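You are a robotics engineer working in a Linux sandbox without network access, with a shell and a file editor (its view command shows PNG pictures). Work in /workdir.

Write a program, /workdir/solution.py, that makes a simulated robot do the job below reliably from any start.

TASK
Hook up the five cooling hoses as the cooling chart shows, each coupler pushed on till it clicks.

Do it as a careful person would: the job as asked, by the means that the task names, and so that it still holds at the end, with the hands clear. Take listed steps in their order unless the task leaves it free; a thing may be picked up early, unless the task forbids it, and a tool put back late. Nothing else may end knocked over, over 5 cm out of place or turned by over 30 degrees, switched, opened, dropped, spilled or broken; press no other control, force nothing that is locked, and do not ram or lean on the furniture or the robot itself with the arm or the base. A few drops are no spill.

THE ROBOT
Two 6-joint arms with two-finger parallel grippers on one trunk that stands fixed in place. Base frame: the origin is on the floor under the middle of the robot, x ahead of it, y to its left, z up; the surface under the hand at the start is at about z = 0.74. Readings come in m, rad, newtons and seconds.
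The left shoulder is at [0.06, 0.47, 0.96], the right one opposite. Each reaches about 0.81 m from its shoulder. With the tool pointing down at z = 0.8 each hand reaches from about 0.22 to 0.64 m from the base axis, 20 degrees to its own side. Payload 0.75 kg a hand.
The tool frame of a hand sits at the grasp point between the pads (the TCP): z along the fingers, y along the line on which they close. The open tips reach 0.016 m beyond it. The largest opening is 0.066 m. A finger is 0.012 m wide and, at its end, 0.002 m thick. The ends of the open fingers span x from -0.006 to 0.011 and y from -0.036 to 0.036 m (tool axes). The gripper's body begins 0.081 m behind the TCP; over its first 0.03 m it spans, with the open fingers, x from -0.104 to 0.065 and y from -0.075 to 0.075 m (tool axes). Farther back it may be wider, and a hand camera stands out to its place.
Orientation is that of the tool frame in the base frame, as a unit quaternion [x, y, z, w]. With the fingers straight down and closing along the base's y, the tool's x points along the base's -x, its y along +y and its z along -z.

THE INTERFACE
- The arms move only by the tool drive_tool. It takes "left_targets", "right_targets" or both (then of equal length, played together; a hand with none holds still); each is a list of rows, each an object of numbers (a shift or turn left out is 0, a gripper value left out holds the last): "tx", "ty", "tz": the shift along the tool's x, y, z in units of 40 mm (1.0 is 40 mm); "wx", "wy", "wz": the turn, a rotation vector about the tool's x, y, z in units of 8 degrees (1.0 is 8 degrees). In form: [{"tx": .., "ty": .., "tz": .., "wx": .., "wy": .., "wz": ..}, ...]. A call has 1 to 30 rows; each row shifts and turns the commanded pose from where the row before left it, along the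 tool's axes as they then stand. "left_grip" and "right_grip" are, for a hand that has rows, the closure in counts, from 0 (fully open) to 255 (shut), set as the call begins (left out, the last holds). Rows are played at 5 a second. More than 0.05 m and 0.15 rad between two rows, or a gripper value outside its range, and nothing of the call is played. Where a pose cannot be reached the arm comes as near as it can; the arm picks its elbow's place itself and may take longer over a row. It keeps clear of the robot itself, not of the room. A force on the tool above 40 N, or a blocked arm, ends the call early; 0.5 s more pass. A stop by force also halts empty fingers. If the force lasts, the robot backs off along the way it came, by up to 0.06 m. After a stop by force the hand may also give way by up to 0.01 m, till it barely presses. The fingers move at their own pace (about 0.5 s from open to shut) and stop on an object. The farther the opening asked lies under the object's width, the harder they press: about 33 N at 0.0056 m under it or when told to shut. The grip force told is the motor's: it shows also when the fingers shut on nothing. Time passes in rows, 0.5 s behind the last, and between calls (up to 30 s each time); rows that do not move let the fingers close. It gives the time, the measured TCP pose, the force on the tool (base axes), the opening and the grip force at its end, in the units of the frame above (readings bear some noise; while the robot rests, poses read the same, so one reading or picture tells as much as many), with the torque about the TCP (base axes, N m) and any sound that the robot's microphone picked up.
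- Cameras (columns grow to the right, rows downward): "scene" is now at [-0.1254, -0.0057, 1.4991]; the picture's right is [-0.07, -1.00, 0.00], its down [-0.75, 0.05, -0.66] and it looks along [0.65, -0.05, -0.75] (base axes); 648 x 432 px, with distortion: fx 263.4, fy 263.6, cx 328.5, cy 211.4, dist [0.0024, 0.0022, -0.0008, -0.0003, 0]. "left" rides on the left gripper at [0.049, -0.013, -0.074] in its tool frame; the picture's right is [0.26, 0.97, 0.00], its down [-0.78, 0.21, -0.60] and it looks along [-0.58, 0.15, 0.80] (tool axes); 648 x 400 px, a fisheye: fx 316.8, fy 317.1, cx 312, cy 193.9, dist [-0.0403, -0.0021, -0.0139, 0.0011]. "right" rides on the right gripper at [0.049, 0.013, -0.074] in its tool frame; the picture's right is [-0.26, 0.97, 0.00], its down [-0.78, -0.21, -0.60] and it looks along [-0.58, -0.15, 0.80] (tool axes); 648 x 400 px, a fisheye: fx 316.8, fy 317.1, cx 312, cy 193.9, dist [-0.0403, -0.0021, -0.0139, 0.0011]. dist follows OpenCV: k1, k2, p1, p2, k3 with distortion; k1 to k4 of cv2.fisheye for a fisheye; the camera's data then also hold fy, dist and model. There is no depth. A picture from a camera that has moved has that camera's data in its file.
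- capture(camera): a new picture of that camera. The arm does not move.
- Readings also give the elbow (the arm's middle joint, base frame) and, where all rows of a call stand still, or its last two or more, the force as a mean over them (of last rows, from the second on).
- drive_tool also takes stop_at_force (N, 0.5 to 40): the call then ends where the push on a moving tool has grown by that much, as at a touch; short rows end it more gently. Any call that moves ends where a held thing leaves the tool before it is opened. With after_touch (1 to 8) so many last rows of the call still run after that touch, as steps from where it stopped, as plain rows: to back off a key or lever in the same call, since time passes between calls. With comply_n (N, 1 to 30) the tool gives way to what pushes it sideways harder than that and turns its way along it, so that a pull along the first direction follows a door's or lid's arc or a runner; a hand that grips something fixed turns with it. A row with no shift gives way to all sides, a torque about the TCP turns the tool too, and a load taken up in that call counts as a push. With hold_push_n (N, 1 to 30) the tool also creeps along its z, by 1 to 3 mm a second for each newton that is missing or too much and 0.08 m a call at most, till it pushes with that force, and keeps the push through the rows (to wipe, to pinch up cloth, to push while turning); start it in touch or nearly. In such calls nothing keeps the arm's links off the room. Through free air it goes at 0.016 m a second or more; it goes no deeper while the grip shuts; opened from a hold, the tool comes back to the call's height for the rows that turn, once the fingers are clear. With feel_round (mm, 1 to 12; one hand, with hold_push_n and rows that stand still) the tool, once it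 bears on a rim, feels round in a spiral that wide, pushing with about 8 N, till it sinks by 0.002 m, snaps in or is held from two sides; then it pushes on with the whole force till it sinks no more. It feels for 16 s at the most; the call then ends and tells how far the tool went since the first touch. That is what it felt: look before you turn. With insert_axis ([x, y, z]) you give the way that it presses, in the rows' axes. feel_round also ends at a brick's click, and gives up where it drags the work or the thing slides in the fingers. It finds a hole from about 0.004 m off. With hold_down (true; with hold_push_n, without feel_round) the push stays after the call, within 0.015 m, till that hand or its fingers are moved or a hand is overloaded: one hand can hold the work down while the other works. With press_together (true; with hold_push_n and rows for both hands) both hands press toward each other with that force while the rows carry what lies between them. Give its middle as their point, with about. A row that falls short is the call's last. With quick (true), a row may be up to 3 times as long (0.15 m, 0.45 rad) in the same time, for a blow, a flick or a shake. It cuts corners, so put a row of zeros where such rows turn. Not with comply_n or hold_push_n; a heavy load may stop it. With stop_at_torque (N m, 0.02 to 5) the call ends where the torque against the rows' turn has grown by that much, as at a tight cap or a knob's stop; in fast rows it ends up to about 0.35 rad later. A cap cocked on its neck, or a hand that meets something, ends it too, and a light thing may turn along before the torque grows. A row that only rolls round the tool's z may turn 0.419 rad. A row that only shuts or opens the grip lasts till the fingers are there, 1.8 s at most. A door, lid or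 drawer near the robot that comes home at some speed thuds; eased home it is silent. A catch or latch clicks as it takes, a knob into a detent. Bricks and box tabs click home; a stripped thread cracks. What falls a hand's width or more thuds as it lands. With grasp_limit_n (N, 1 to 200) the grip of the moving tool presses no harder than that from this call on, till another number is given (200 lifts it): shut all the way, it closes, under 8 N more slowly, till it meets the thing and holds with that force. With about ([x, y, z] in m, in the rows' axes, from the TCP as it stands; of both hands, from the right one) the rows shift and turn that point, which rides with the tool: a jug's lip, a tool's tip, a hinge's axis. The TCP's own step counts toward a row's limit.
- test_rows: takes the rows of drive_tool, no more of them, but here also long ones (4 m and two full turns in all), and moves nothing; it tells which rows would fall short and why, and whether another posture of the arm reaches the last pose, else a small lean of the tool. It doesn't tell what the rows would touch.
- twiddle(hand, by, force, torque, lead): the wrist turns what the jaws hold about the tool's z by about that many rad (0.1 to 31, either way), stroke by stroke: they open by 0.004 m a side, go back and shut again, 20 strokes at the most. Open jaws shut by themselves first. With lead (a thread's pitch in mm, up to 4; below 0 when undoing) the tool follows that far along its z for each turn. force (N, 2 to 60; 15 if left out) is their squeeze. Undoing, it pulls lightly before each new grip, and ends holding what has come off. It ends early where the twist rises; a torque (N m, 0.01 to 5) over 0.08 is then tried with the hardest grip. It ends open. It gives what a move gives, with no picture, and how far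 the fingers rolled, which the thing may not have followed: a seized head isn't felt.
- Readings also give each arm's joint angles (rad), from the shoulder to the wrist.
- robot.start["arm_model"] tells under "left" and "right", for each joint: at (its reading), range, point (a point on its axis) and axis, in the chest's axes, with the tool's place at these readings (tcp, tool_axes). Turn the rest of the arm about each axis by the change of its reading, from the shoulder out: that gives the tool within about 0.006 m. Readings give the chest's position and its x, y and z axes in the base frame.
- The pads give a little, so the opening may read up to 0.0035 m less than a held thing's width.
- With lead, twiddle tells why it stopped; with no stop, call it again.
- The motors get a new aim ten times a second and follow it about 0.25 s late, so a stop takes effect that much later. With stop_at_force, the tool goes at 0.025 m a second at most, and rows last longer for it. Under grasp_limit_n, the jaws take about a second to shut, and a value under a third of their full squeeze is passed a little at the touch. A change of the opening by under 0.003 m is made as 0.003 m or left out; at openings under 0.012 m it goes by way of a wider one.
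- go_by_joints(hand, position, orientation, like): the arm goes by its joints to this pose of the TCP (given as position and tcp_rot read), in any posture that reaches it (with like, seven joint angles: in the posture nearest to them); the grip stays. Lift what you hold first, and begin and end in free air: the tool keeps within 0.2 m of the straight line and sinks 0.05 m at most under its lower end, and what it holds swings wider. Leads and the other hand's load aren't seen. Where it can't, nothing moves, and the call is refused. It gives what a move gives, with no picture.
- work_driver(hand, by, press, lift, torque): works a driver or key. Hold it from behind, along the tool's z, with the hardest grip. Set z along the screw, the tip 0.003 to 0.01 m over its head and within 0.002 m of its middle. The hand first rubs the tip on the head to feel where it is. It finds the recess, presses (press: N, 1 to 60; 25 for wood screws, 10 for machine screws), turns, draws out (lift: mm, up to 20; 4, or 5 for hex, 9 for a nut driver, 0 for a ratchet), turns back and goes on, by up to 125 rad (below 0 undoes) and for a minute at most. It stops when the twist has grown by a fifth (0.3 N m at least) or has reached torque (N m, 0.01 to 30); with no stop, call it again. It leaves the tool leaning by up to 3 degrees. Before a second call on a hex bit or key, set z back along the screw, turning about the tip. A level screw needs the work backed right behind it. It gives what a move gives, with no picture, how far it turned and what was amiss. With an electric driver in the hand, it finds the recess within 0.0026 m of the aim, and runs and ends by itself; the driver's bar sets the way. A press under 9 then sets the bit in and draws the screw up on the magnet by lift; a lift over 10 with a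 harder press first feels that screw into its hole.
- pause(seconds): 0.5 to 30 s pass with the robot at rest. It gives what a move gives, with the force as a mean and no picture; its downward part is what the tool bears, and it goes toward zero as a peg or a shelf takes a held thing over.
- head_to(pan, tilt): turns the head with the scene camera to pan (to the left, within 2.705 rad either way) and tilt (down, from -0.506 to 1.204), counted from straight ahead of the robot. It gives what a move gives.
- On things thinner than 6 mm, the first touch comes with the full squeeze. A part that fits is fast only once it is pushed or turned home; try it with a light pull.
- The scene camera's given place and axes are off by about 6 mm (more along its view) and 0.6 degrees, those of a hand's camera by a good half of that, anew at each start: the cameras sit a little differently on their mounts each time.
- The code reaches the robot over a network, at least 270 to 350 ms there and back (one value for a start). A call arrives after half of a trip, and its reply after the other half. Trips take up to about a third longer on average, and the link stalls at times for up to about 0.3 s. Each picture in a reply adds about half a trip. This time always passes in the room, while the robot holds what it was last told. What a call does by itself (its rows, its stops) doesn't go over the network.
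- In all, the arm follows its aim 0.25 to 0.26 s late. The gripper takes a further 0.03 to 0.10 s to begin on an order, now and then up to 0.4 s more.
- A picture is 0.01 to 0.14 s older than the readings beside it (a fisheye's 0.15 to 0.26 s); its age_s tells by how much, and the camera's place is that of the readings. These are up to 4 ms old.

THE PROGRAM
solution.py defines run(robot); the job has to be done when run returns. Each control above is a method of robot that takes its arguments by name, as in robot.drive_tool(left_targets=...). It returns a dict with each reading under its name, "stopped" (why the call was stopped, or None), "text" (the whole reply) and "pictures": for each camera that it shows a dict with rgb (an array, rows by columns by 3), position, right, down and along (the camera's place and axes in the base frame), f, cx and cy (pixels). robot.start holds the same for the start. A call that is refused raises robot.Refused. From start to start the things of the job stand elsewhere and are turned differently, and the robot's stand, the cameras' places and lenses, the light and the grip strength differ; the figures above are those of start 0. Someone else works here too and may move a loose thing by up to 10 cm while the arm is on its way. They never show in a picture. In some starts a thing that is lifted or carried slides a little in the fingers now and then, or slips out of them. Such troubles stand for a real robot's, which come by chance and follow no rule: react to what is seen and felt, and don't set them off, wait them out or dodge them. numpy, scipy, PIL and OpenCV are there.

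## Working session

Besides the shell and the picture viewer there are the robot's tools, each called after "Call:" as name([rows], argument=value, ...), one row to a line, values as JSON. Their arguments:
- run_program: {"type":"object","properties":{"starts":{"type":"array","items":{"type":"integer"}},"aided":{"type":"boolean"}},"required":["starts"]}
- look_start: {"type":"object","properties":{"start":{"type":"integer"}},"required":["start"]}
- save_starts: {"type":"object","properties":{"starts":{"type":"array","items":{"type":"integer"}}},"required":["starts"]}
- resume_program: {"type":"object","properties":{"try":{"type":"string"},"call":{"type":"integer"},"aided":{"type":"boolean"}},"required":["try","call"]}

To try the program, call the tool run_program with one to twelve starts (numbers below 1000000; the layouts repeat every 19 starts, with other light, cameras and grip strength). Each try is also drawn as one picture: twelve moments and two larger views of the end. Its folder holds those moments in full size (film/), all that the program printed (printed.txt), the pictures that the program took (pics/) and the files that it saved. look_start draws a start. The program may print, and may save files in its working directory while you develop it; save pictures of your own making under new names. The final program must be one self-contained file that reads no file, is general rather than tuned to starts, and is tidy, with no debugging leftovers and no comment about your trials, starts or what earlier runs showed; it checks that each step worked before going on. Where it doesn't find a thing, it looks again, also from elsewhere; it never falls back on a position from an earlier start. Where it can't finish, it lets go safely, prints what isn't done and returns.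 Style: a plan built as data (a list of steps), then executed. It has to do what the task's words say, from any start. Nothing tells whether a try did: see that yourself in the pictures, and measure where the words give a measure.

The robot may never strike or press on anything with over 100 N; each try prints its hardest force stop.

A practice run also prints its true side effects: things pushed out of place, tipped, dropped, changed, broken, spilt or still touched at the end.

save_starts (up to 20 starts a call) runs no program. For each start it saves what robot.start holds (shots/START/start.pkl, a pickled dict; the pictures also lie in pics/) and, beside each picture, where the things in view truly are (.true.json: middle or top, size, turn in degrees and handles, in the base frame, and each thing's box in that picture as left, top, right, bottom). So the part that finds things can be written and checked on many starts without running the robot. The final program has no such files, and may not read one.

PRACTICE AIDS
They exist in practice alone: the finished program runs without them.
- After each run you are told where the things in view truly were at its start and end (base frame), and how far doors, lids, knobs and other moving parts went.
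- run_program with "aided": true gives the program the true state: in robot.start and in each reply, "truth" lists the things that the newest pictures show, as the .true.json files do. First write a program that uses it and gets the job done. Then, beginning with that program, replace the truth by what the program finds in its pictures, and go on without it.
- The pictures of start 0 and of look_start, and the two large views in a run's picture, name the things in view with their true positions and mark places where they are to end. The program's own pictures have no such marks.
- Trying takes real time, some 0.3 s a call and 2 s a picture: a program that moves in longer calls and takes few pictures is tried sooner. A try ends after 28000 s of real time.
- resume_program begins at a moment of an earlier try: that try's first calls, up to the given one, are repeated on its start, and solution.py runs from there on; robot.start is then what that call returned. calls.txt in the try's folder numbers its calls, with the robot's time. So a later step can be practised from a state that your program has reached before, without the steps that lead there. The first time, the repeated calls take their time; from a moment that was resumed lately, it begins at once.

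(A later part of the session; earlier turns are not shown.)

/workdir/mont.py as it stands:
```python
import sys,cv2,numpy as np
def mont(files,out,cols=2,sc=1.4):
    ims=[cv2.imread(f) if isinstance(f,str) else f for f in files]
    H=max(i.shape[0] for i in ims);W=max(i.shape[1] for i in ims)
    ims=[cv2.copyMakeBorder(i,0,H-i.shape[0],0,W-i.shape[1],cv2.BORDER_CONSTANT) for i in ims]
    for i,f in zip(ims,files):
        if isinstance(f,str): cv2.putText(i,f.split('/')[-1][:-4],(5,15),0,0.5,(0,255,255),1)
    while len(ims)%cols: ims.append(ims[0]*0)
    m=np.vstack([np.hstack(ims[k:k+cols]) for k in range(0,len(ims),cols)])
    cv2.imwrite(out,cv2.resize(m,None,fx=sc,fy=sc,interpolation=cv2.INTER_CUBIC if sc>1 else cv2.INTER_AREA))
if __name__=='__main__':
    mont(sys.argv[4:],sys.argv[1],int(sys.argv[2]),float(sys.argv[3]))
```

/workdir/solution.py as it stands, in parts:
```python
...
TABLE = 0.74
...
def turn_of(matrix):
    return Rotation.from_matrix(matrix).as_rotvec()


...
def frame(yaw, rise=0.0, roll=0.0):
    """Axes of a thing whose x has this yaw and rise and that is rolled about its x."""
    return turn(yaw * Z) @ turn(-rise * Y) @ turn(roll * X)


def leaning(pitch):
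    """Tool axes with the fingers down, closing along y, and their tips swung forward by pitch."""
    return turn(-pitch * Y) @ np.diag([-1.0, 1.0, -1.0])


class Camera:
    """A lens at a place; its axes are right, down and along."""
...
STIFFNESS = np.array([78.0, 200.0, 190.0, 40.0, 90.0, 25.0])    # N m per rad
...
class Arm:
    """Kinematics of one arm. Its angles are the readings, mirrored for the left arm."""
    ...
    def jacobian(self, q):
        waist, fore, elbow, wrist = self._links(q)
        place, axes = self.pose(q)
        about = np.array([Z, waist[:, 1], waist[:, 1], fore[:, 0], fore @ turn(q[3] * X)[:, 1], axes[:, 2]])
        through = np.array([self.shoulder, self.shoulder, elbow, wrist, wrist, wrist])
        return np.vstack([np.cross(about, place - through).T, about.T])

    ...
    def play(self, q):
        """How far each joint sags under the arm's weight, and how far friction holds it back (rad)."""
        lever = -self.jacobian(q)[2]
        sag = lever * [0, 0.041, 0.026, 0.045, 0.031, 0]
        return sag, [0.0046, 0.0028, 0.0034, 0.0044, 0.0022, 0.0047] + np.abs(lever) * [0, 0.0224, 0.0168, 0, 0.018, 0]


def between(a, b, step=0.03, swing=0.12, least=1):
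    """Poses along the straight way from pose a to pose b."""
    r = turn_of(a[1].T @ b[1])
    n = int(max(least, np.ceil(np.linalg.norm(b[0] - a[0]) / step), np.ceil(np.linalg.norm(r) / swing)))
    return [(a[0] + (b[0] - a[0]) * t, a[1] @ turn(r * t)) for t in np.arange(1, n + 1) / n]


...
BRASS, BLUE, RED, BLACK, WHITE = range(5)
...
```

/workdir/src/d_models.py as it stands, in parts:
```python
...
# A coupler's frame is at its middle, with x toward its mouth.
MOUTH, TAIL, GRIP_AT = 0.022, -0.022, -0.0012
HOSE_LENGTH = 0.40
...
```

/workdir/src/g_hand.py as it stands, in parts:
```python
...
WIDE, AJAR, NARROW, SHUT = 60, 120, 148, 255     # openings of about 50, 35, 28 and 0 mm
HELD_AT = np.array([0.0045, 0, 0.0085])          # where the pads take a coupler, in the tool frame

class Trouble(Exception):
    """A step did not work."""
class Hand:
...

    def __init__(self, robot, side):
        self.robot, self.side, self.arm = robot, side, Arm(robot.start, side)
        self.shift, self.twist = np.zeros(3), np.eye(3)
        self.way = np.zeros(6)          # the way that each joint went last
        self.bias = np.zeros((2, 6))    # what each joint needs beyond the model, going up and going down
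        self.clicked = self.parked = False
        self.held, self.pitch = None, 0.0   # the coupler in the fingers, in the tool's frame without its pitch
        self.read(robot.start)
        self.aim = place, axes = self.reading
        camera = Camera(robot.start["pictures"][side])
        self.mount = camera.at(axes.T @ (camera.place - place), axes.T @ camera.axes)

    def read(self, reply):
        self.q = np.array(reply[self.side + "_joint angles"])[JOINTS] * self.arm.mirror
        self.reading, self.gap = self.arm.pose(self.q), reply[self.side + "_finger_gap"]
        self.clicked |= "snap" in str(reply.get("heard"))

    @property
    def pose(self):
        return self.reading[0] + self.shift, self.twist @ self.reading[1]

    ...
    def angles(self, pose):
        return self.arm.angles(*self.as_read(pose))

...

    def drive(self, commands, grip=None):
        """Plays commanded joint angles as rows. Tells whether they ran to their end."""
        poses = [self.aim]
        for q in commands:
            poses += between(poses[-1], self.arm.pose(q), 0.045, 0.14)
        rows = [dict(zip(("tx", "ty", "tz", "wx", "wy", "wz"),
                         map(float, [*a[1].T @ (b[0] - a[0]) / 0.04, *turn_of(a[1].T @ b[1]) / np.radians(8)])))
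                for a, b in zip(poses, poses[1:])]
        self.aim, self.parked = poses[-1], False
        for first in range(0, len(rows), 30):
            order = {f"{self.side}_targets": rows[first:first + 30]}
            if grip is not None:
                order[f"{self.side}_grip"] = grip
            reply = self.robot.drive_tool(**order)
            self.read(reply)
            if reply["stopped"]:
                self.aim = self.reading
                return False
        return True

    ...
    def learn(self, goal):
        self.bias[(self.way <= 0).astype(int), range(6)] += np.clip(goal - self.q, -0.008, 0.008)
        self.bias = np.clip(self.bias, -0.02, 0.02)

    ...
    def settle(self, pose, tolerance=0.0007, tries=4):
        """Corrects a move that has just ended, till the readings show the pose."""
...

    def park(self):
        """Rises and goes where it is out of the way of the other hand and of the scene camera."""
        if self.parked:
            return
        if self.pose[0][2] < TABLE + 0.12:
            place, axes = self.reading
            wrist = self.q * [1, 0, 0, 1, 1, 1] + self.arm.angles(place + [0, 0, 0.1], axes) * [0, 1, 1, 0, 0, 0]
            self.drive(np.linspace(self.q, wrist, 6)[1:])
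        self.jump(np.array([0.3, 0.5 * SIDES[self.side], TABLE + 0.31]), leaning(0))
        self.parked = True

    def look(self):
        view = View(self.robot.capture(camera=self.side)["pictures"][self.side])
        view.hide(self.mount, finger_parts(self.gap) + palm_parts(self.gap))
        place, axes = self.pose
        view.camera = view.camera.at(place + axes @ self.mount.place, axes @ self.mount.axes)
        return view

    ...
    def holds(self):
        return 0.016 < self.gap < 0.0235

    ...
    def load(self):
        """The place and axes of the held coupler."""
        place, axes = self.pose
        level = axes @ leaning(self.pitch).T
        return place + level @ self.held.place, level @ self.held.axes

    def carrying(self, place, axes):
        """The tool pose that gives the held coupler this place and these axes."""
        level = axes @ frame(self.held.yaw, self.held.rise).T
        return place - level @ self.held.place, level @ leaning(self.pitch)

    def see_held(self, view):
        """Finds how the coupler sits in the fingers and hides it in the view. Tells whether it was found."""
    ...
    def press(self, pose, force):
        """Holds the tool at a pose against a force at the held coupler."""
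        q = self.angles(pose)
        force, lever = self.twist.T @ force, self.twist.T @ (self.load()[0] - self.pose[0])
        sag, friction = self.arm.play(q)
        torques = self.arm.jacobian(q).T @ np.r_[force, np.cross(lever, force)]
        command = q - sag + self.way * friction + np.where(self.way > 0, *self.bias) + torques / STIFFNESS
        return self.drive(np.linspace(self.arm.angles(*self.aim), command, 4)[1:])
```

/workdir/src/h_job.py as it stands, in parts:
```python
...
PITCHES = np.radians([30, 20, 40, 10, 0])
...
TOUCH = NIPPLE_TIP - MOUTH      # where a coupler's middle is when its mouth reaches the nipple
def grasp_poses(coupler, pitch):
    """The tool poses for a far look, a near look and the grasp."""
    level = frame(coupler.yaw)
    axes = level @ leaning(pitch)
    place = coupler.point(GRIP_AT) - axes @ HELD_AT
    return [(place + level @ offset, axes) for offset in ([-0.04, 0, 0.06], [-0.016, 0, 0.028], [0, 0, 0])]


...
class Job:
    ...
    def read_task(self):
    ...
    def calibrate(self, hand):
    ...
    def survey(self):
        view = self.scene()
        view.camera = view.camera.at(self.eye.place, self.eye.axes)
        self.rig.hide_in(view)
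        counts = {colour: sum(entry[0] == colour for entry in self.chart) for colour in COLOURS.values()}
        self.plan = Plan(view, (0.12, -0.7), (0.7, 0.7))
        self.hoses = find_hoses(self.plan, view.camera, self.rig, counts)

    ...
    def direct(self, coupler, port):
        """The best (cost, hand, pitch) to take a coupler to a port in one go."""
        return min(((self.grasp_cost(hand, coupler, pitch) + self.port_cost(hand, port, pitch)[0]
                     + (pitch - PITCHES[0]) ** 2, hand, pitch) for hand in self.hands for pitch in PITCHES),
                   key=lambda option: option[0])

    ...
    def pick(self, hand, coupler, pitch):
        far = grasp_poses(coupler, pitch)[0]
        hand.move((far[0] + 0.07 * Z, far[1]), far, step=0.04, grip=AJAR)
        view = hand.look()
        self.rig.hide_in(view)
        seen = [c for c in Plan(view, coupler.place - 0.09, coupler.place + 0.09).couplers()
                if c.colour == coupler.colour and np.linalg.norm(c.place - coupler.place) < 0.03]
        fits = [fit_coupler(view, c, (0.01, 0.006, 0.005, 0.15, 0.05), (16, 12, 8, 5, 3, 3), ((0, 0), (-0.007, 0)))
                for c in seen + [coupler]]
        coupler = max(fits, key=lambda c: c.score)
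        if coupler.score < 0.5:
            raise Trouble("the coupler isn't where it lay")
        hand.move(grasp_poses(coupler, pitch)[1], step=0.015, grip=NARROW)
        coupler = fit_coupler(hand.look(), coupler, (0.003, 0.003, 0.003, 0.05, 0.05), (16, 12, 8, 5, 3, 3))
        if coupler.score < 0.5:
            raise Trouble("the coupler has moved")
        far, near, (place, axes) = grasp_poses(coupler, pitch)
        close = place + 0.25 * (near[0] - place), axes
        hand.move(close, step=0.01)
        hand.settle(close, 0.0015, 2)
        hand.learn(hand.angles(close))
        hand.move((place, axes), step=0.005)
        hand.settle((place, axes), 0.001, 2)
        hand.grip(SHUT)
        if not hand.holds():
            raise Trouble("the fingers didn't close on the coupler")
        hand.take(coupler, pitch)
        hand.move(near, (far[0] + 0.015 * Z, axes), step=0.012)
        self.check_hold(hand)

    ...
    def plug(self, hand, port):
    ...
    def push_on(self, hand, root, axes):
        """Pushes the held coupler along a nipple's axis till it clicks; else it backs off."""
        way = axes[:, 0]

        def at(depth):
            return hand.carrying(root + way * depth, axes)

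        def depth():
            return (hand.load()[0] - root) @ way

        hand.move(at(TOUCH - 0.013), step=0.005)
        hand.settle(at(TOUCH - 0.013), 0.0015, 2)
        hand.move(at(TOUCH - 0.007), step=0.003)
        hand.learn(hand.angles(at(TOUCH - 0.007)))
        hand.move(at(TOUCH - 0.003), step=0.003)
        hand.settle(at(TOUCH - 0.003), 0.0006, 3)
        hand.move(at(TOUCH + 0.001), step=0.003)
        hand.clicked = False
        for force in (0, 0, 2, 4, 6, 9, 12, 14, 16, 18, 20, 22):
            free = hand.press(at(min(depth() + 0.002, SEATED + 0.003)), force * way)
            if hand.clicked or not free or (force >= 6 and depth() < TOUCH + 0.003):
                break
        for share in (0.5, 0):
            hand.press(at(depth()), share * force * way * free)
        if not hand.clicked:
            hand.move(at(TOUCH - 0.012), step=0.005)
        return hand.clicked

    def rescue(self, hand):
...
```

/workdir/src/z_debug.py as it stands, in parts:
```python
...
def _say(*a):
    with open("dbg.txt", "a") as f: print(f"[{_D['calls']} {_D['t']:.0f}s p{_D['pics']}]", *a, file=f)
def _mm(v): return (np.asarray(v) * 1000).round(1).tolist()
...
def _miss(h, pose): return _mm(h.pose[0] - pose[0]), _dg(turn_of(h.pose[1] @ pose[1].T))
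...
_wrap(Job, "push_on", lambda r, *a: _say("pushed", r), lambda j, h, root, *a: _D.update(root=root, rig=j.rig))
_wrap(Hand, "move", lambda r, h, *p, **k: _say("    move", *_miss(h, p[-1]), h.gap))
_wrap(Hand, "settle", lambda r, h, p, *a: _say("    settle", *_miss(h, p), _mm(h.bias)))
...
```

View /workdir/v/a.png

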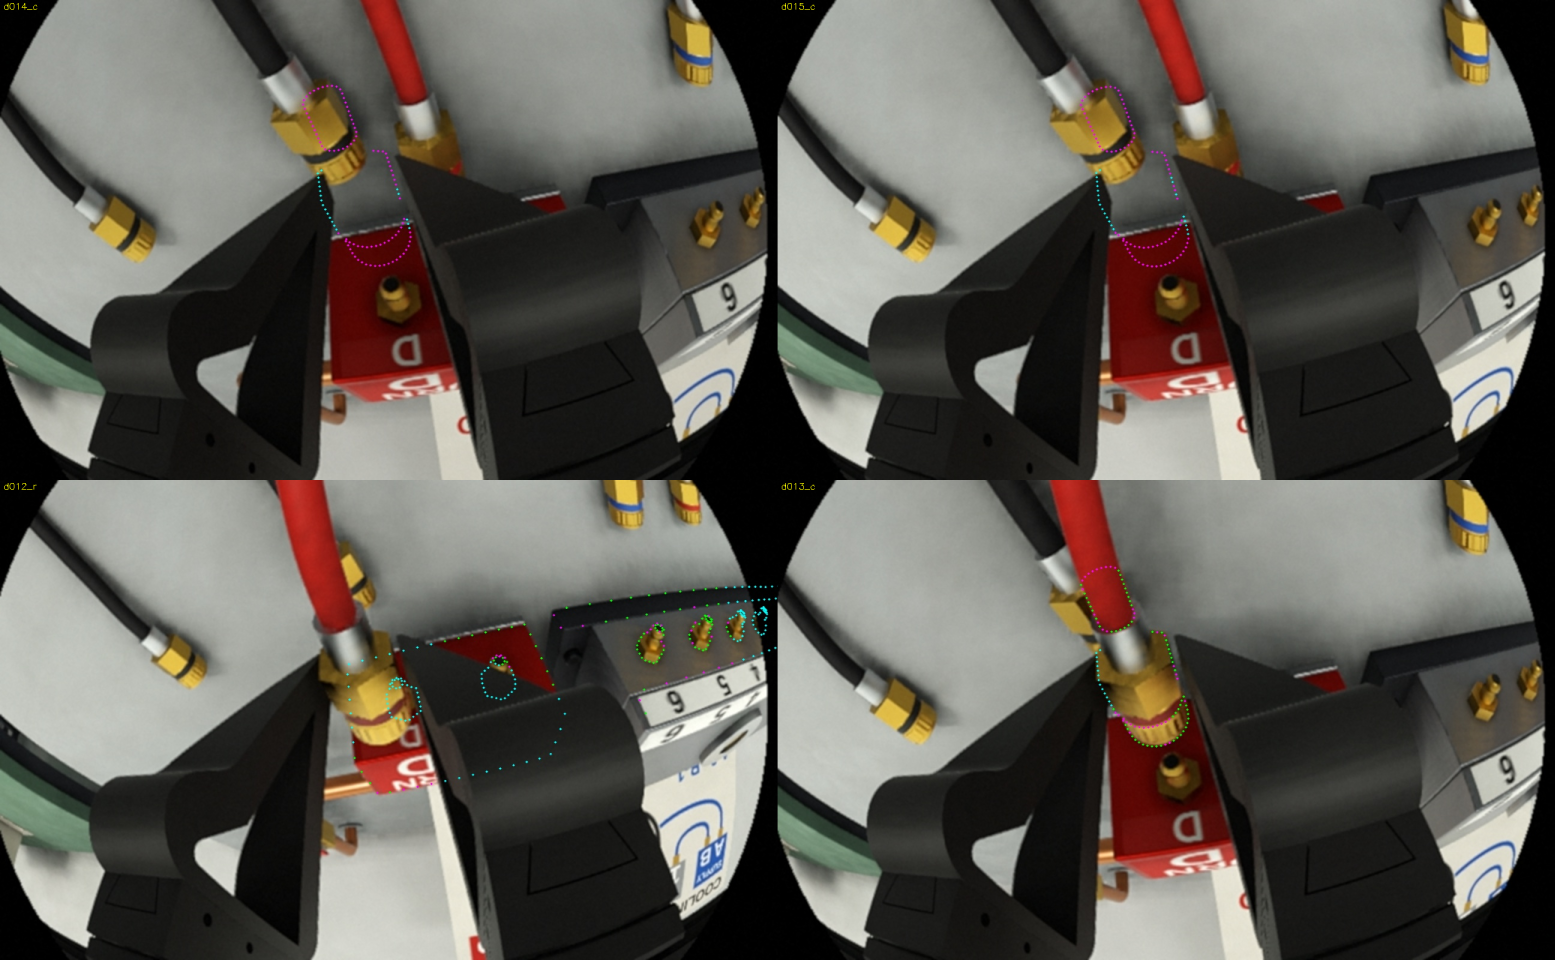

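```bash
cd /workdir && python3 - <<'E'
import re
s=open('src/g_hand.py').read()
a=s.index('    def __init__(self, robot, side):'); b=s.index('    def read(self, reply):')
s=s[:a]+'''    def __init__(self, robot, side):
        self.robot, self.side, self.arm = robot, side, Arm(robot.start, side)
        self.shift, self.twist = np.zeros(3), np.eye(3)
        self.way = np.zeros(6)          # the way that each joint went last
        self.trim = np.zeros(3)         # added to goals, against what the model of the joints leaves out
        self.closure, self.sounds, self.parked = 0, "", False
        self.held, self.pitch = None, 0.0   # the coupler in the fingers, in the tool's frame without its pitch
        self.read(robot.start)
        self.aim, self.goal = self.reading, self.q
        place, axes = self.reading
        camera = Camera(robot.start["pictures"][side])
        self.mount = camera.at(axes.T @ (camera.place - place), axes.T @ camera.axes)

'''+s[b:]
s=s.replace('''        self.clicked |= "snap" in str(reply.get("heard"))
''','''        self.sounds += str(reply.get("heard") or "")
''')
a=s.index('    def drive(self, commands'); b=s.index('    def park(self):')
s=s[:a]+'''    def drive(self, commands):
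        """Plays commanded joint angles as rows. Tells whether they ran to their end."""
        poses = [self.aim]
        for q in commands:
            poses += between(poses[-1], self.arm.pose(q), 0.045, 0.14)
        rows = [dict(zip(("tx", "ty", "tz", "wx", "wy", "wz"),
                         map(float, [*a[1].T @ (b[0] - a[0]) / 0.04, *turn_of(a[1].T @ b[1]) / np.radians(8)])))
                for a, b in zip(poses, poses[1:])]
        self.aim, self.parked = poses[-1], False
        for first in range(0, len(rows), 30):
            reply = self.robot.drive_tool(**{f"{self.side}_targets": rows[first:first + 30],
                                             f"{self.side}_grip": self.closure})
            self.read(reply)
            if reply["stopped"]:
                self.aim, self.goal = self.arm.pose(self.q - self.arm.play(self.q)[0]), self.q
                return False
        return True

    def command(self, q):
        """The command that takes the joints on to these angles."""
        moved = np.abs(q - self.goal) > 0.001
        self.way, self.goal = np.where(moved, np.sign(q - self.goal), self.way), np.where(moved, q, self.goal)
        sag, friction = self.arm.play(q)
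        return q - sag + self.way * friction

    def route(self, poses, step):
        """Joint angles that lead through the poses: the tool goes straight while its joints turn evenly."""
        goals, here, q = [], self.arm.pose(self.goal)[0], self.goal
        for place, axes in poses:
            there, goal = place + self.trim - self.shift, self.angles((place + self.trim, axes))
            count = int(max(np.linalg.norm(there - here) / step, np.abs(goal - q).max() / (5 * step))) + 1
            goals += [self.arm.angles(here + (there - here) * t, self.arm.pose(q + (goal - q) * t)[1])
                      for t in np.arange(1, count + 1) / count]
            here, q = there, goal
        return goals

    def move(self, *poses, step=0.025, learn=0.0):
        """Goes through the poses; the trim takes up the share learn of the miss at the last one."""
        ran = self.drive([self.command(q) for q in self.route(poses, step)])
        miss = poses[-1][0] - self.pose[0]
        if not ran or np.linalg.norm(miss) > 0.03:
            raise Trouble(f"the {self.side} hand was held up")
        self.trim = np.clip(self.trim + learn * miss, -0.015, 0.015)
        return miss

    def grip(self, closure):
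        self.closure = closure
        self.drive([self.arm.angles(*self.aim)] * 2)

    def jump(self, place, axes):
        """Goes through free air to a pose as read."""
        q = self.arm.angles(place, axes)
        self.read(self.robot.go_by_joints(hand=self.side, position=place.tolist(),
                                          orientation=Rotation.from_matrix(axes).as_quat().tolist(),
                                          like=np.insert(q * self.arm.mirror, 2, 0.0).tolist()))
        self.aim, self.goal, self.trim, self.parked = (place, axes), self.q, np.zeros(3), False

'''+s[b:]
s=s.replace("return 0.016 < self.gap < 0.0235","return 0.0095 < self.gap < 0.0145")
s=s.replace("HELD_AT = np.array([0.0045, 0, 0.0085]) ","HELD_AT = np.array([0.0045, 0, 0.011])  ")
a=s.index('        q = self.angles(pose)\n        force')
s=s[:a]+'''        q = self.angles((pose[0] + self.trim, pose[1]))
        force, lever = self.twist.T @ force, self.twist.T @ (self.load()[0] - self.pose[0])
        sag, friction = self.arm.play(q)
        torques = self.arm.jacobian(q).T @ np.r_[force, np.cross(lever, force)]
        self.goal = q
        return self.drive(np.linspace(self.arm.angles(*self.aim), q - sag + self.way * friction + torques / STIFFNESS, 4)[1:])
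'''
open('src/g_hand.py','w').write(s)

s=open('src/d_models.py').read()
s=s.replace("MOUTH, TAIL, GRIP_AT = 0.022, -0.022, -0.0012","MOUTH, TAIL, GRIP_AT = 0.022, -0.022, -0.018")
open('src/d_models.py','w').write(s)

s=open('src/h_job.py').read()
s=s.replace("hand.move((far[0] + 0.07 * Z, far[1]), far, step=0.04, grip=AJAR)","hand.closure = AJAR\n        hand.move((far[0] + 0.07 * Z, far[1]), far, step=0.04)")
s=s.replace("hand.move(grasp_poses(coupler, pitch)[1], step=0.015, grip=NARROW)","hand.closure = NARROW\n        hand.move(grasp_poses(coupler, pitch)[1], step=0.015, learn=0.5)")
s=s.replace('''        hand.move(close, step=0.01)
        hand.settle(close, 0.0015, 2)
        hand.learn(hand.angles(close))
        hand.move((place, axes), step=0.005)
        hand.settle((place, axes), 0.001, 2)
''','''        hand.move(close, step=0.01, learn=0.7)
        hand.move((place, axes), step=0.005)
''')
s=s.replace('''        hand.move(at(TOUCH - 0.013), step=0.005)
        hand.settle(at(TOUCH - 0.013), 0.0015, 2)
        hand.move(at(TOUCH - 0.007), step=0.003)
        hand.learn(hand.angles(at(TOUCH - 0.007)))
        hand.move(at(TOUCH - 0.003), step=0.003)
        hand.settle(at(TOUCH - 0.003), 0.0006, 3)
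        hand.move(at(TOUCH + 0.001), step=0.003)
        hand.clicked = False
        for force in (0, 0, 2, 4, 6, 9, 12, 14, 16, 18, 20, 22):''','''        for before in (0.016, 0.011, 0.007, 0.003):
            hand.move(at(TOUCH - before), step=0.004, learn=0.6)
        hand.move(at(TOUCH + 0.001), step=0.003)
        hand.sounds = ""
        for force in (0, 2, 4, 6, 9, 12, 14, 16, 18, 20, 22, 24):''')
s=s.replace("if hand.clicked or not free or (force >= 6 and depth() < TOUCH + 0.003):","if \"snap\" in hand.sounds or not free or (force >= 9 and depth() < TOUCH + 0.005):")
s=s.replace("if not hand.clicked:","if \"snap\" not in hand.sounds:").replace("return hand.clicked","return \"snap\" in hand.sounds")
open('src/h_job.py','w').write(s)
s=open('src/z_debug.py').read()
s=re.sub(r'_wrap\(Hand, "settle".*\n','',s)
s=s.replace('_say("    move", *_miss(h, p[-1]), h.gap)','_say("    move", *_miss(h, p[-1]), h.gap, _mm(h.trim))')
open('src/z_debug.py','w').write(s)
E
cat > x12.py <<'E'

def run(robot):
    job=Job(robot);job.read_task()
    for h in job.hands: job.calibrate(h)
    rig=job.rig
    for colour,ports,side in ((RED,'C6',-1),(BLUE,'B1',1)):
        for port in ports:
            for attempt in range(2):
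                job.survey()
                hs=[h for h in job.hoses if h.colour==colour]
                on=[h for h in hs if any(isinstance(e,str) for e in h.ends)]
                cs=[c for h in (on or hs) for c in h.ends if isinstance(c,Coupler)]
                c=max(cs,key=lambda c:c.place[1]*side)
                cost,hand,pitch=job.direct(c,port)
                try:
                    job.pick(hand,c,pitch);job.plug(hand,port);break
                except Trouble as t:
                    print(port,t);job.rescue(hand)
    print(sorted(rig.taken))
    job.survey()
    c=max([c for h in job.hoses if h.colour==BLACK for c in h.ends if isinstance(c,Coupler)],key=lambda c:c.place[1])
    hand=job.hands[1];job.pick(hand,c,PITCHES[0])
    L=job.hands[0];L.jump(np.array([.35,.3,1.0]),frame(-1.3)@leaning(.9))
    p=hand.load()[0]
    for z in (.15,.3,.42,.5):
        hand.move(hand.carrying(np.array([.42,p[1],TABLE+z]),np.eye(3)),step=.015)
        robot.capture(camera='scene');robot.capture(camera='left')
    for x,y,z in ((.42,-.2,.5),(.40,-.2,.36),(.33,-.15,.25),(.36,-.1,.15),(.42,-.08,.06)):
        hand.move(hand.carrying(np.array([x,y,TABLE+z]),np.eye(3)),step=.015)
        robot.capture(camera='scene');robot.capture(camera='left')
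    hand.see_held(hand.look())
E
cat src/[a-y]_*.py x12.py src/z_debug.py > solution.py; python3 -c "import solution"
```

```text
(no output)
```

Call:
run_program(starts=[5,11,14], aided=true)

```text
start 5: the program ran to its end; ended at 305 s after 186 calls; force stops 0; side effects: cw end2a is still touched; picture: runs/020_start5/film.png
truly, at the start (base frame, m): blue hose middle [0.411, 0.326, 0.746]; blue hose coupler middle [0.537, 0.307, 0.75], turned -124.0 degrees; blue hose coupler middle [0.477, 0.217, 0.75], turned -124.0 degrees; blue hose middle [0.37, -0.109, 0.746]; blue hose coupler middle [0.497, -0.093, 0.75], turned -109.0 degrees; blue hose coupler middle [0.461, -0.195, 0.75], turned -107.0 degrees; black hose middle [0.283, -0.32, 0.746]; black hose coupler middle [0.408, -0.303, 0.75], turned -107.0 degrees; black hose coupler middle [0.376, -0.406, 0.75], turned -107.0 degrees; red hose middle [0.313, 0.094, 0.746]; red hose coupler middle [0.423, 0.157, 0.75], turned -86.0 degrees; red hose coupler middle [0.431, 0.049, 0.75], turned -86.0 degrees; red hose middle [0.322, -0.174, 0.749]; red hose coupler middle [0.445, -0.143, 0.75], turned -101.0 degrees; red hose coupler middle [0.423, -0.249, 0.75], turned -102.0 degrees
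truly, at the end (base frame, m): blue hose middle [0.399, 0.191, 0.76]; blue hose coupler middle [0.526, 0.175, 0.785], turned -90.0 degrees; blue hose coupler middle [0.487, 0.197, 0.75], turned -65.0 degrees; blue hose middle [0.37, -0.109, 0.746]; blue hose coupler middle [0.497, -0.093, 0.75], turned -108.0 degrees; blue hose coupler middle [0.461, -0.195, 0.75], turned -107.0 degrees; black hose middle [0.269, -0.101, 0.762]; black hose coupler middle [0.419, -0.085, 0.798], turned -88.0 degrees; black hose coupler middle [0.314, -0.214, 0.75], turned -121.0 degrees; red hose middle [0.314, 0.093, 0.746]; red hose coupler middle [0.425, 0.155, 0.75], turned -84.0 degrees; red hose coupler middle [0.431, 0.049, 0.75], turned -86.0 degrees; red hose middle [0.414, -0.228, 0.766]; red hose coupler middle [0.526, -0.175, 0.785], turned -90.0 degrees; red hose coupler middle [0.525, -0.275, 0.785], turned -90.0 degrees; cooling chart middle [0.832, -0.038, 0.873], turned -84.0 degrees
B the left hand was held up
1 the coupler has moved
1 the coupler has moved
['6', 'B', 'C']

start 11: the program ran to its end; ended at 239 s after 139 calls; force stops 0; side effects: cw end2a is still touched; picture: runs/020_start11/film.png
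truly, at the start (base frame, m): blue hose middle [0.325, 0.357, 0.746]; blue hose coupler middle [0.425, 0.435, 0.75], turned -77.0 degrees; blue hose coupler middle [0.449, 0.329, 0.75], turned -77.0 degrees; blue hose middle [0.339, 0.056, 0.746]; blue hose coupler middle [0.456, 0.104, 0.75], turned -93.0 degrees; blue hose coupler middle [0.45, -0.004, 0.75], turned -93.0 degrees; black hose middle [0.349, -0.321, 0.746]; black hose coupler middle [0.439, -0.233, 0.75], turned -71.0 degrees; black hose coupler middle [0.474, -0.335, 0.75], turned -71.0 degrees; red hose middle [0.36, 0.184, 0.746]; red hose coupler middle [0.466, 0.254, 0.75], turned -82.0 degrees; red hose coupler middle [0.481, 0.147, 0.75], turned -82.0 degrees; red hose middle [0.305, -0.073, 0.746]; red hose coupler middle [0.43, -0.054, 0.75], turned -106.0 degrees; red hose coupler middle [0.4, -0.157, 0.75], turned -106.0 degrees
truly, at the end (base frame, m): blue hose middle [0.403, 0.285, 0.759]; blue hose coupler middle [0.526, 0.275, 0.785], turned -90.0 degrees; blue hose coupler middle [0.495, 0.3, 0.75], turned -60.0 degrees; blue hose middle [0.339, 0.056, 0.746]; blue hose coupler middle [0.456, 0.104, 0.75], turned -93.0 degrees; blue hose coupler middle [0.45, -0.004, 0.75], turned -93.0 degrees; black hose middle [0.349, -0.322, 0.746]; black hose coupler middle [0.44, -0.234, 0.75], turned -71.0 degrees; black hose coupler middle [0.474, -0.335, 0.75], turned -71.0 degrees; red hose middle [0.36, 0.183, 0.746]; red hose coupler middle [0.466, 0.254, 0.75], turned -81.0 degrees; red hose coupler middle [0.481, 0.147, 0.75], turned -82.0 degrees; red hose middle [0.413, -0.125, 0.771]; red hose coupler middle [0.526, -0.075, 0.786], turned -90.0 degrees; red hose coupler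 middle [0.526, -0.175, 0.786], turned -90.0 degrees
1 the coupler isn't where it lay
1 the coupler has moved
['6', 'B', 'C']
Traceback (most recent call last):
  File "solution.py", line 1295, in run
    try: _run(_Robot(robot))
         ~~~~^^^^^^^^^^^^^^^
  File "solution.py", line 1204, in run
    hand=job.hands[1];job.pick(hand,c,PITCHES[0])
                      ~~~~~~~~^^^^^^^^^^^^^^^^^^^
  File "solution.py", line 1241, in g
    try: r = f(*a, **k)
             ~^^^^^^^^^
  File "solution.py", line 1060, in pick
    raise Trouble("the fingers didn't close on the coupler")
<run_path>.Trouble: the fingers didn't close on the coupler

start 14: the program ran to its end; ended at 291 s after 186 calls; force stops 0; side effects: cw end2a is still touched; picture: runs/020_start14/film.png
truly, at the start (base frame, m): blue hose middle [0.373, 0.421, 0.746]; blue hose coupler middle [0.5, 0.418, 0.75], turned -117.0 degrees; blue hose coupler middle [0.451, 0.322, 0.75], turned -117.0 degrees; blue hose middle [0.356, 0.048, 0.746]; blue hose coupler middle [0.469, 0.105, 0.75], turned -89.0 degrees; blue hose coupler middle [0.472, -0.003, 0.75], turned -89.0 degrees; black hose middle [0.367, -0.308, 0.746]; black hose coupler middle [0.468, -0.233, 0.75], turned -79.0 degrees; black hose coupler middle [0.489, -0.339, 0.75], turned -79.0 degrees; red hose middle [0.332, 0.205, 0.746]; red hose coupler middle [0.44, 0.27, 0.75], turned -84.0 degrees; red hose coupler middle [0.451, 0.163, 0.75], turned -84.0 degrees; red hose middle [0.365, -0.113, 0.746]; red hose coupler middle [0.485, -0.075, 0.75], turned -98.0 degrees; red hose coupler middle [0.471, -0.182, 0.75], turned -98.0 degrees
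truly, at the end (base frame, m): blue hose middle [0.459, 0.168, 0.774]; blue hose coupler middle [0.525, 0.274, 0.785], turned -86.0 degrees; blue hose coupler middle [0.526, 0.175, 0.786], turned -90.0 degrees; blue hose middle [0.356, 0.048, 0.746]; blue hose coupler middle [0.469, 0.105, 0.75], turned -89.0 degrees; blue hose coupler middle [0.472, -0.003, 0.75], turned -89.0 degrees; black hose middle [0.274, -0.088, 0.762]; black hose coupler middle [0.422, -0.075, 0.802], turned -89.0 degrees; black hose coupler middle [0.312, -0.206, 0.75], turned -127.0 degrees; red hose middle [0.336, 0.193, 0.746]; red hose coupler middle [0.444, 0.268, 0.75], turned -76.0 degrees; red hose coupler middle [0.451, 0.162, 0.75], turned -77.0 degrees; red hose middle [0.414, -0.125, 0.764]; red hose coupler middle [0.526, -0.075, 0.785], turned -90.0 degrees; red hose coupler middle [0.526, -0.175, 0.784], turned -89.0 degrees; cooling chart middle [0.853, -0.023, 0.873], turned -94.0 degrees
['1', '6', 'B', 'C']
```

```bash
cd /workdir; sed 's/^\[[^]]*\] *//' runs/020_start5/dbg.txt | cut -c1-130 | sed -n '14,62p'; for s in 5 11 14; do grep -E "PLUG|press (0|6|12|16|18|20|22)|pushed|HEARD|TROUBLE|picked" runs/020_start$s/dbg.txt | sed 's/^\[[^]]*\] *//' | cut -c1-70 | awk '{printf "%s | ", $0} /pushed|TROUBLE/{print ""}' | sed 's/\] \[[^|]*|/]|/g'; done
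```

```text
move [-1.1, -0.3, 1.3] [-0.1, -0.0, 0.1] 0.035 [0.0, 0.0, 0.0]
fit r[421.0, -245.9, 747.2] yaw-13.3 rise0.9 roll-1.7 s0.88
fit r[420.8, -245.8, 747.3] yaw-13.3 rise0.8 roll57.6 s0.88
move [-0.1, -1.8, -1.5] [-0.3, 0.2, 0.3] 0.0281 [0.1, 0.9, 0.7]
fit r[421.6, -246.1, 748.5] yaw-13.4 rise0.1 roll0.4 s0.90
move [-0.6, -1.1, -1.0] [-0.2, 0.2, 0.4] 0.0281 [0.5, 1.7, 1.4]
move [-1.5, 1.1, 0.6] [-0.2, 0.2, 0.5] 0.0283 [0.5, 1.7, 1.4]
grip 255 0.0108
move [-0.9, 3.0, 0.5] [0.1, 0.1, -0.0] 0.0108 [0.5, 1.7, 1.4]
picked gap 0.0108
PLUG C [0. 0.]
move [-1.1, 0.5, 1.9] [-0.0, 0.2, -0.1] 0.0108 [0.5, 1.7, 1.4]
fit r[16.9, -0.5, -11.1] yaw-0.2 rise4.5 roll0.6 s0.59
rig [1.9, -1.5, 1.3] [-0.7, -0.6, -0.5] 0.78
move [-2.3, 0.1, 0.1] [-0.2, 0.2, -0.1] 0.0108 [0.5, 1.7, 1.4]
fit r[17.7, -0.4, -11.4] yaw0.2 rise3.9 roll36.1 s0.79
rig [0.6, -1.5, -1.3] [-0.3, -0.1, -0.2] 0.68
move [-2.0, 0.0, 0.7] [-0.1, 0.6, -0.1] 0.0108 [1.7, 1.7, 1.0]
move [-2.1, 2.3, -1.2] [-0.2, 0.4, -0.0] 0.0108 [3.0, 0.3, 1.7]
move [1.8, 0.9, -0.8] [-0.1, 0.2, -0.2] 0.0108 [1.9, -0.3, 2.2]
move [0.5, 0.9, 0.5] [-0.1, 0.3, -0.2] 0.0108 [1.6, -0.8, 1.9]
move [-0.8, -0.0, 0.4] [-0.1, 0.3, -0.1] 0.0108 [1.6, -0.8, 1.9]
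press 0 [-42.9, -0.8, -1.3] [-0.3, 0.4, -0.1] [-8.9, -2.9, 1.4] 0.0108
press 2 [-40.8, -0.1, 0.3] [-0.1, 0.4, 0.3] [-6.6, -1.9, 1.3] 0.0108
press 4 [-39.2, 0.9, 0.5] [-0.1, 0.5, 0.4] [-12.3, -3.5, 0.0] 0.0108
press 6 [-37.0, 1.1, 0.6] [-0.0, 0.2, 0.6] [-13.0, -2.9, 3.1] 0.0108
press 9 [-34.2, 1.2, 1.5] [-0.0, 0.1, 0.4] [-16.9, -4.1, 0.7] 0.0108
press 12 [-33.7, 0.9, 0.7] [-0.4, 0.6, 0.5] [-24.6, -3.9, 2.0] 0.0108
press 14 [-33.2, 1.4, 1.2] [-0.3, 0.6, 0.4] [-27.9, -6.1, 3.7] 0.0108
press 16 [-32.9, 1.5, 0.5] [-0.4, 0.7, 0.4] [-33.1, -5.1, 2.9] 0.0108
press 18 [-32.1, 1.7, 1.1] [-0.4, 0.5, 0.6] [-32.4, -5.3, 2.1] 0.0108
press 20 [-31.8, 1.8, 0.6] [-0.5, 0.6, 0.6] [-37.1, -7.5, 2.7] 0.0108
press 22 [-31.8, 1.8, 0.6] [-0.5, 0.6, 0.6] [-34.8, -3.6, 3.2] 0.0108
HEARD snap
press 24 [-29.2, 2.0, 0.1] [-0.3, 0.3, 0.6] [-34.0, -3.6, -1.0] 0.0108
press 12 [-29.4, 1.4, -0.0] [-0.4, 0.4, 0.6] [-25.8, -5.0, 1.0] 0.0108
press 0 [-29.3, 1.8, 0.6] [-0.1, 0.6, 0.4] [-8.0, -2.8, 2.2] 0.0108
pushed True
grip 148 0.0278
move [2.3, 2.6, 3.5] [0.0, 0.4, 0.1] 0.0278 [1.6, -0.8, 1.9]
survey [('b', [(482, 218, -37), (546, 308, -29)], 0.0), ('b', [(502, -92, -22), (462, -194, -22)], 0.0), ('r', ['C', (452, -138, 1
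PICK right r[452.0, -138.0, 749.5] yaw15.0 rise0.0 roll0.0 s0.83 pitch 20.0
move [1.5, 0.6, -0.5] [-0.1, -0.1, 0.0] 0.035 [0.0, 0.0, 0.0]
fit r[452.7, -142.2, 746.7] yaw12.1 rise-2.0 roll49.3 s0.91
fit r[452.4, -142.2, 747.1] yaw12.1 rise-2.3 roll-9.3 s0.95
move [-0.9, -0.3, -2.1] [-0.3, 0.0, 0.1] 0.0278 [0.4, 0.1, 1.1]
fit r[451.0, -141.4, 747.9] yaw12.3 rise-3.1 roll-12.1 s0.86
move [0.8, -0.2, -0.2] [-0.0, 0.1, 0.1] 0.0278 [-0.1, 0.2, 1.2]
move [-0.7, -0.2, 0.9] [0.0, 0.2, 0.0] 0.0278 [-0.1, 0.2, 1.2]
picked gap 0.0108 | PLUG C [0. 0.] | press 0 [-42.9, -0.8, -1.3]| press 6 [-37.0, 1.1, 0.6]| press 12 [-33.7, 0.9, 0.7]| press 16 [-32.9, 1.5, 0.5]| press 18 [-32.1, 1.7, 1.1]| press 20 [-31.8, 1.8, 0.6]| press 22 [-31.8, 1.8, 0.6]| HEARD snap | press 12 [-29.4, 1.4, -0.0]| press 0 [-29.3, 1.8, 0.6]| pushed True | 
picked gap 0.011 | PLUG 6 [0. 0.] | press 0 [-40.9, 0.9, 0.6]| press 6 [-36.5, 0.8, -0.1]| press 12 [-34.0, 0.9, -0.3]| press 16 [-31.9, 2.5, -0.4]| HEARD snap | press 18 [-27.4, 1.7, 0.9]| press 0 [-27.2, 1.5, 1.3]| pushed True | 
TROUBLE in move the left hand was held up | 
TROUBLE in pick the left hand was held up | 
picked gap 0.0108 | PLUG B [ 0. -0.] | press 0 [-38.7, -0.1, 0.4]| press 6 [-33.7, -0.0, -0.4]| press 12 [-31.8, -0.1, -0.3]| press 16 [-31.1, -0.8, -0.1]| press 18 [-30.9, -0.7, 0.0]| HEARD snap | press 20 [-26.8, -0.8, 1.1]| press 0 [-27.1, 0.3, 0.4]| pushed True | 
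TROUBLE in pick the coupler has moved | 
TROUBLE in pick the coupler has moved | 
picked gap 0.0108 | picked gap 0.0108 | PLUG C [0. 0.] | press 0 [-41.2, 0.8, -2.1]| press 6 [-37.7, 1.2, -1.5]| press 12 [-33.8, 0.4, -1.0]| press 16 [-32.6, 0.3, -1.3]| HEARD snap | press 18 [-28.3, 0.4, 1.0]| press 0 [-28.1, 0.3, 1.3]| pushed True | 
picked gap 0.0108 | PLUG 6 [0.03 0.  ] | press 0 [-40.5, -0.4, 0.9]| press 6 [-36.1, 0.5, -0.8]| press 12 [-32.2, 0.4, -0.7]| press 16 [-30.4, 1.5, 0.4]| press 18 [-29.8, 0.7, 0.4]| HEARD snap | press 20 [-26.4, 0.5, 0.3]| press 0 [-27.1, 1.4, 0.5]| pushed True | 
picked gap 0.0108 | PLUG B [ 0. -0.] | press 0 [-42.0, 0.0, 0.2]| press 6 [-37.0, 0.2, -0.2]| press 12 [-35.4, 0.9, 0.1]| press 16 [-34.4, 0.4, -0.6]| HEARD snap | press 18 [-30.5, 0.1, 0.6]| press 0 [-30.5, 0.9, 0.0]| pushed True | 
TROUBLE in pick the coupler isn't where it lay | 
TROUBLE in pick the coupler has moved | 
TROUBLE in pick the fingers didn't close on the coupler | 
picked gap 0.011 | PLUG C [0. 0.] | press 0 [-41.0, -0.5, -0.9]| press 6 [-34.3, 0.9, -0.5]| press 12 [-32.1, -0.1, -1.9]| press 16 [-31.1, 0.3, -1.7]| press 18 [-30.7, 0.5, -1.7]| HEARD snap | press 20 [-26.6, 0.2, -0.3]| press 0 [-26.7, 0.6, -0.1]| pushed True | 
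picked gap 0.0108 | PLUG 6 [0. 0.] | press 0 [-42.2, 0.9, -0.8]| press 6 [-35.4, -0.5, 0.1]| press 12 [-34.1, 0.1, -0.7]| press 16 [-32.3, -0.0, -0.7]| press 18 [-30.6, -0.8, -0.1]| HEARD snap | press 20 [-26.7, -1.3, 0.5]| press 0 [-27.1, 0.0, 0.6]| pushed True | 
picked gap 0.011 | PLUG B [ 0. -0.] | press 0 [-42.0, -0.8, -0.5]| press 6 [-35.9, -0.0, 0.8]| press 12 [-34.3, 0.3, -0.3]| HEARD snap | press 16 [-29.4, 0.6, 1.2]| press 0 [-30.1, 0.6, -0.0]| pushed True | 
picked gap 0.0108 | PLUG 1 [ 0. -0.] | press 0 [-39.7, 0.1, 0.4]| press 6 [-33.6, 0.7, -0.2]| press 12 [-32.1, 0.9, -0.8]| HEARD snap | press 16 [-27.1, 0.8, -0.3]| press 0 [-26.4, 0.8, 0.3]| pushed True | 
picked gap 0.011 | 
```

View /workdir/runs/020_start14/film.png

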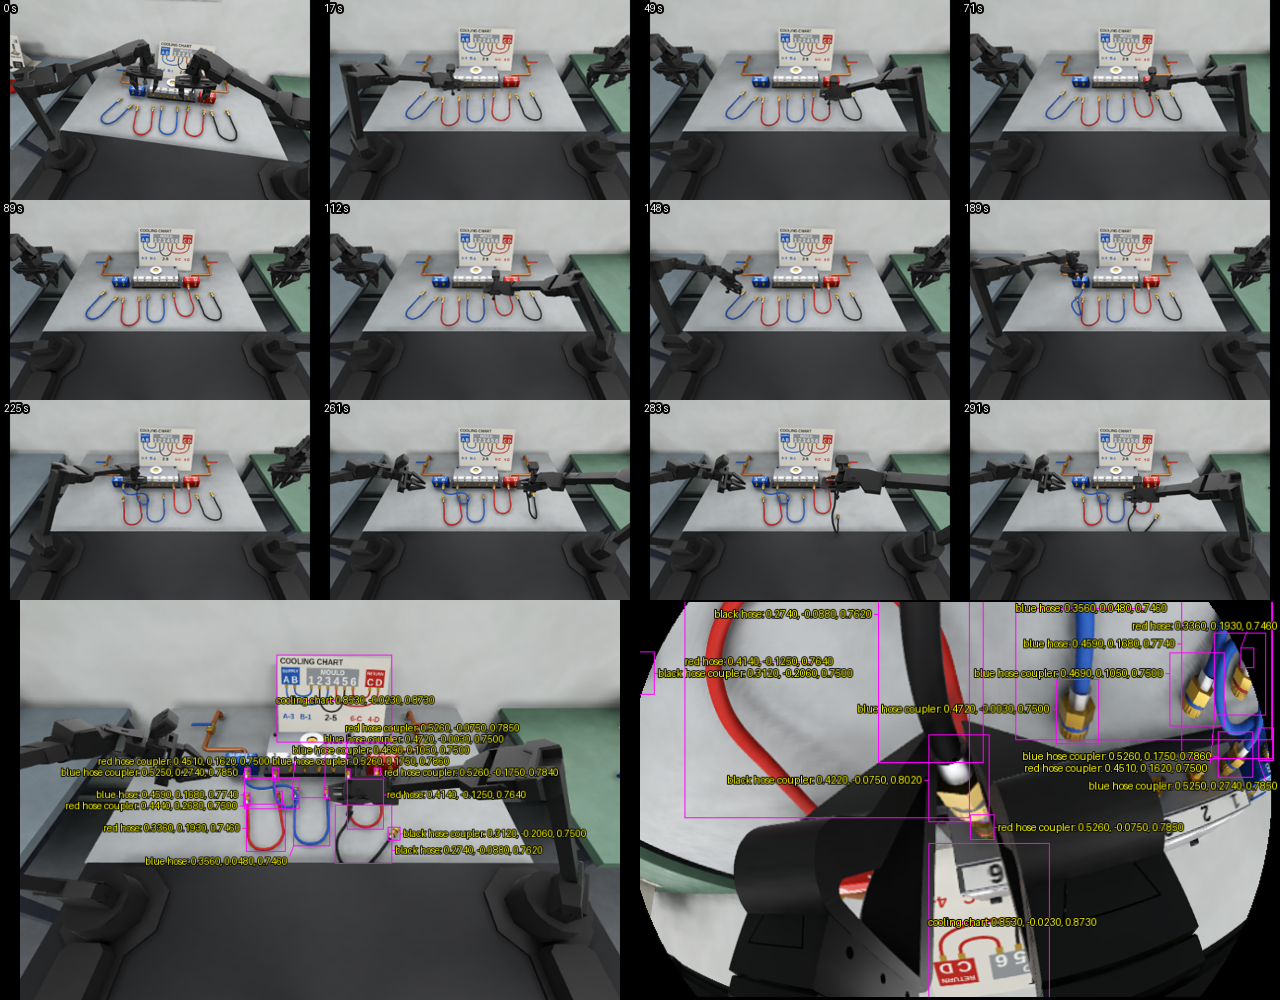

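```bash
cd /workdir && python3 - <<'E'
import glob,cv2,numpy as np
from mont import mont
F=sorted(glob.glob('runs/020_start14/pics/*.png'))[-19:-1]
ims=[]
for s,l in zip(F[::2],F[1::2]):
    a=cv2.resize(cv2.imread(s)[60:330,260:500],None,fx=1.1,fy=1.1);b=cv2.resize(cv2.imread(l)[::-1,::-1][:,120:520],(297,297))
    ims.append(np.hstack([a,b]))
mont(ims,'v/a.png',3,1.1)
E
```

```text
(no output)
```

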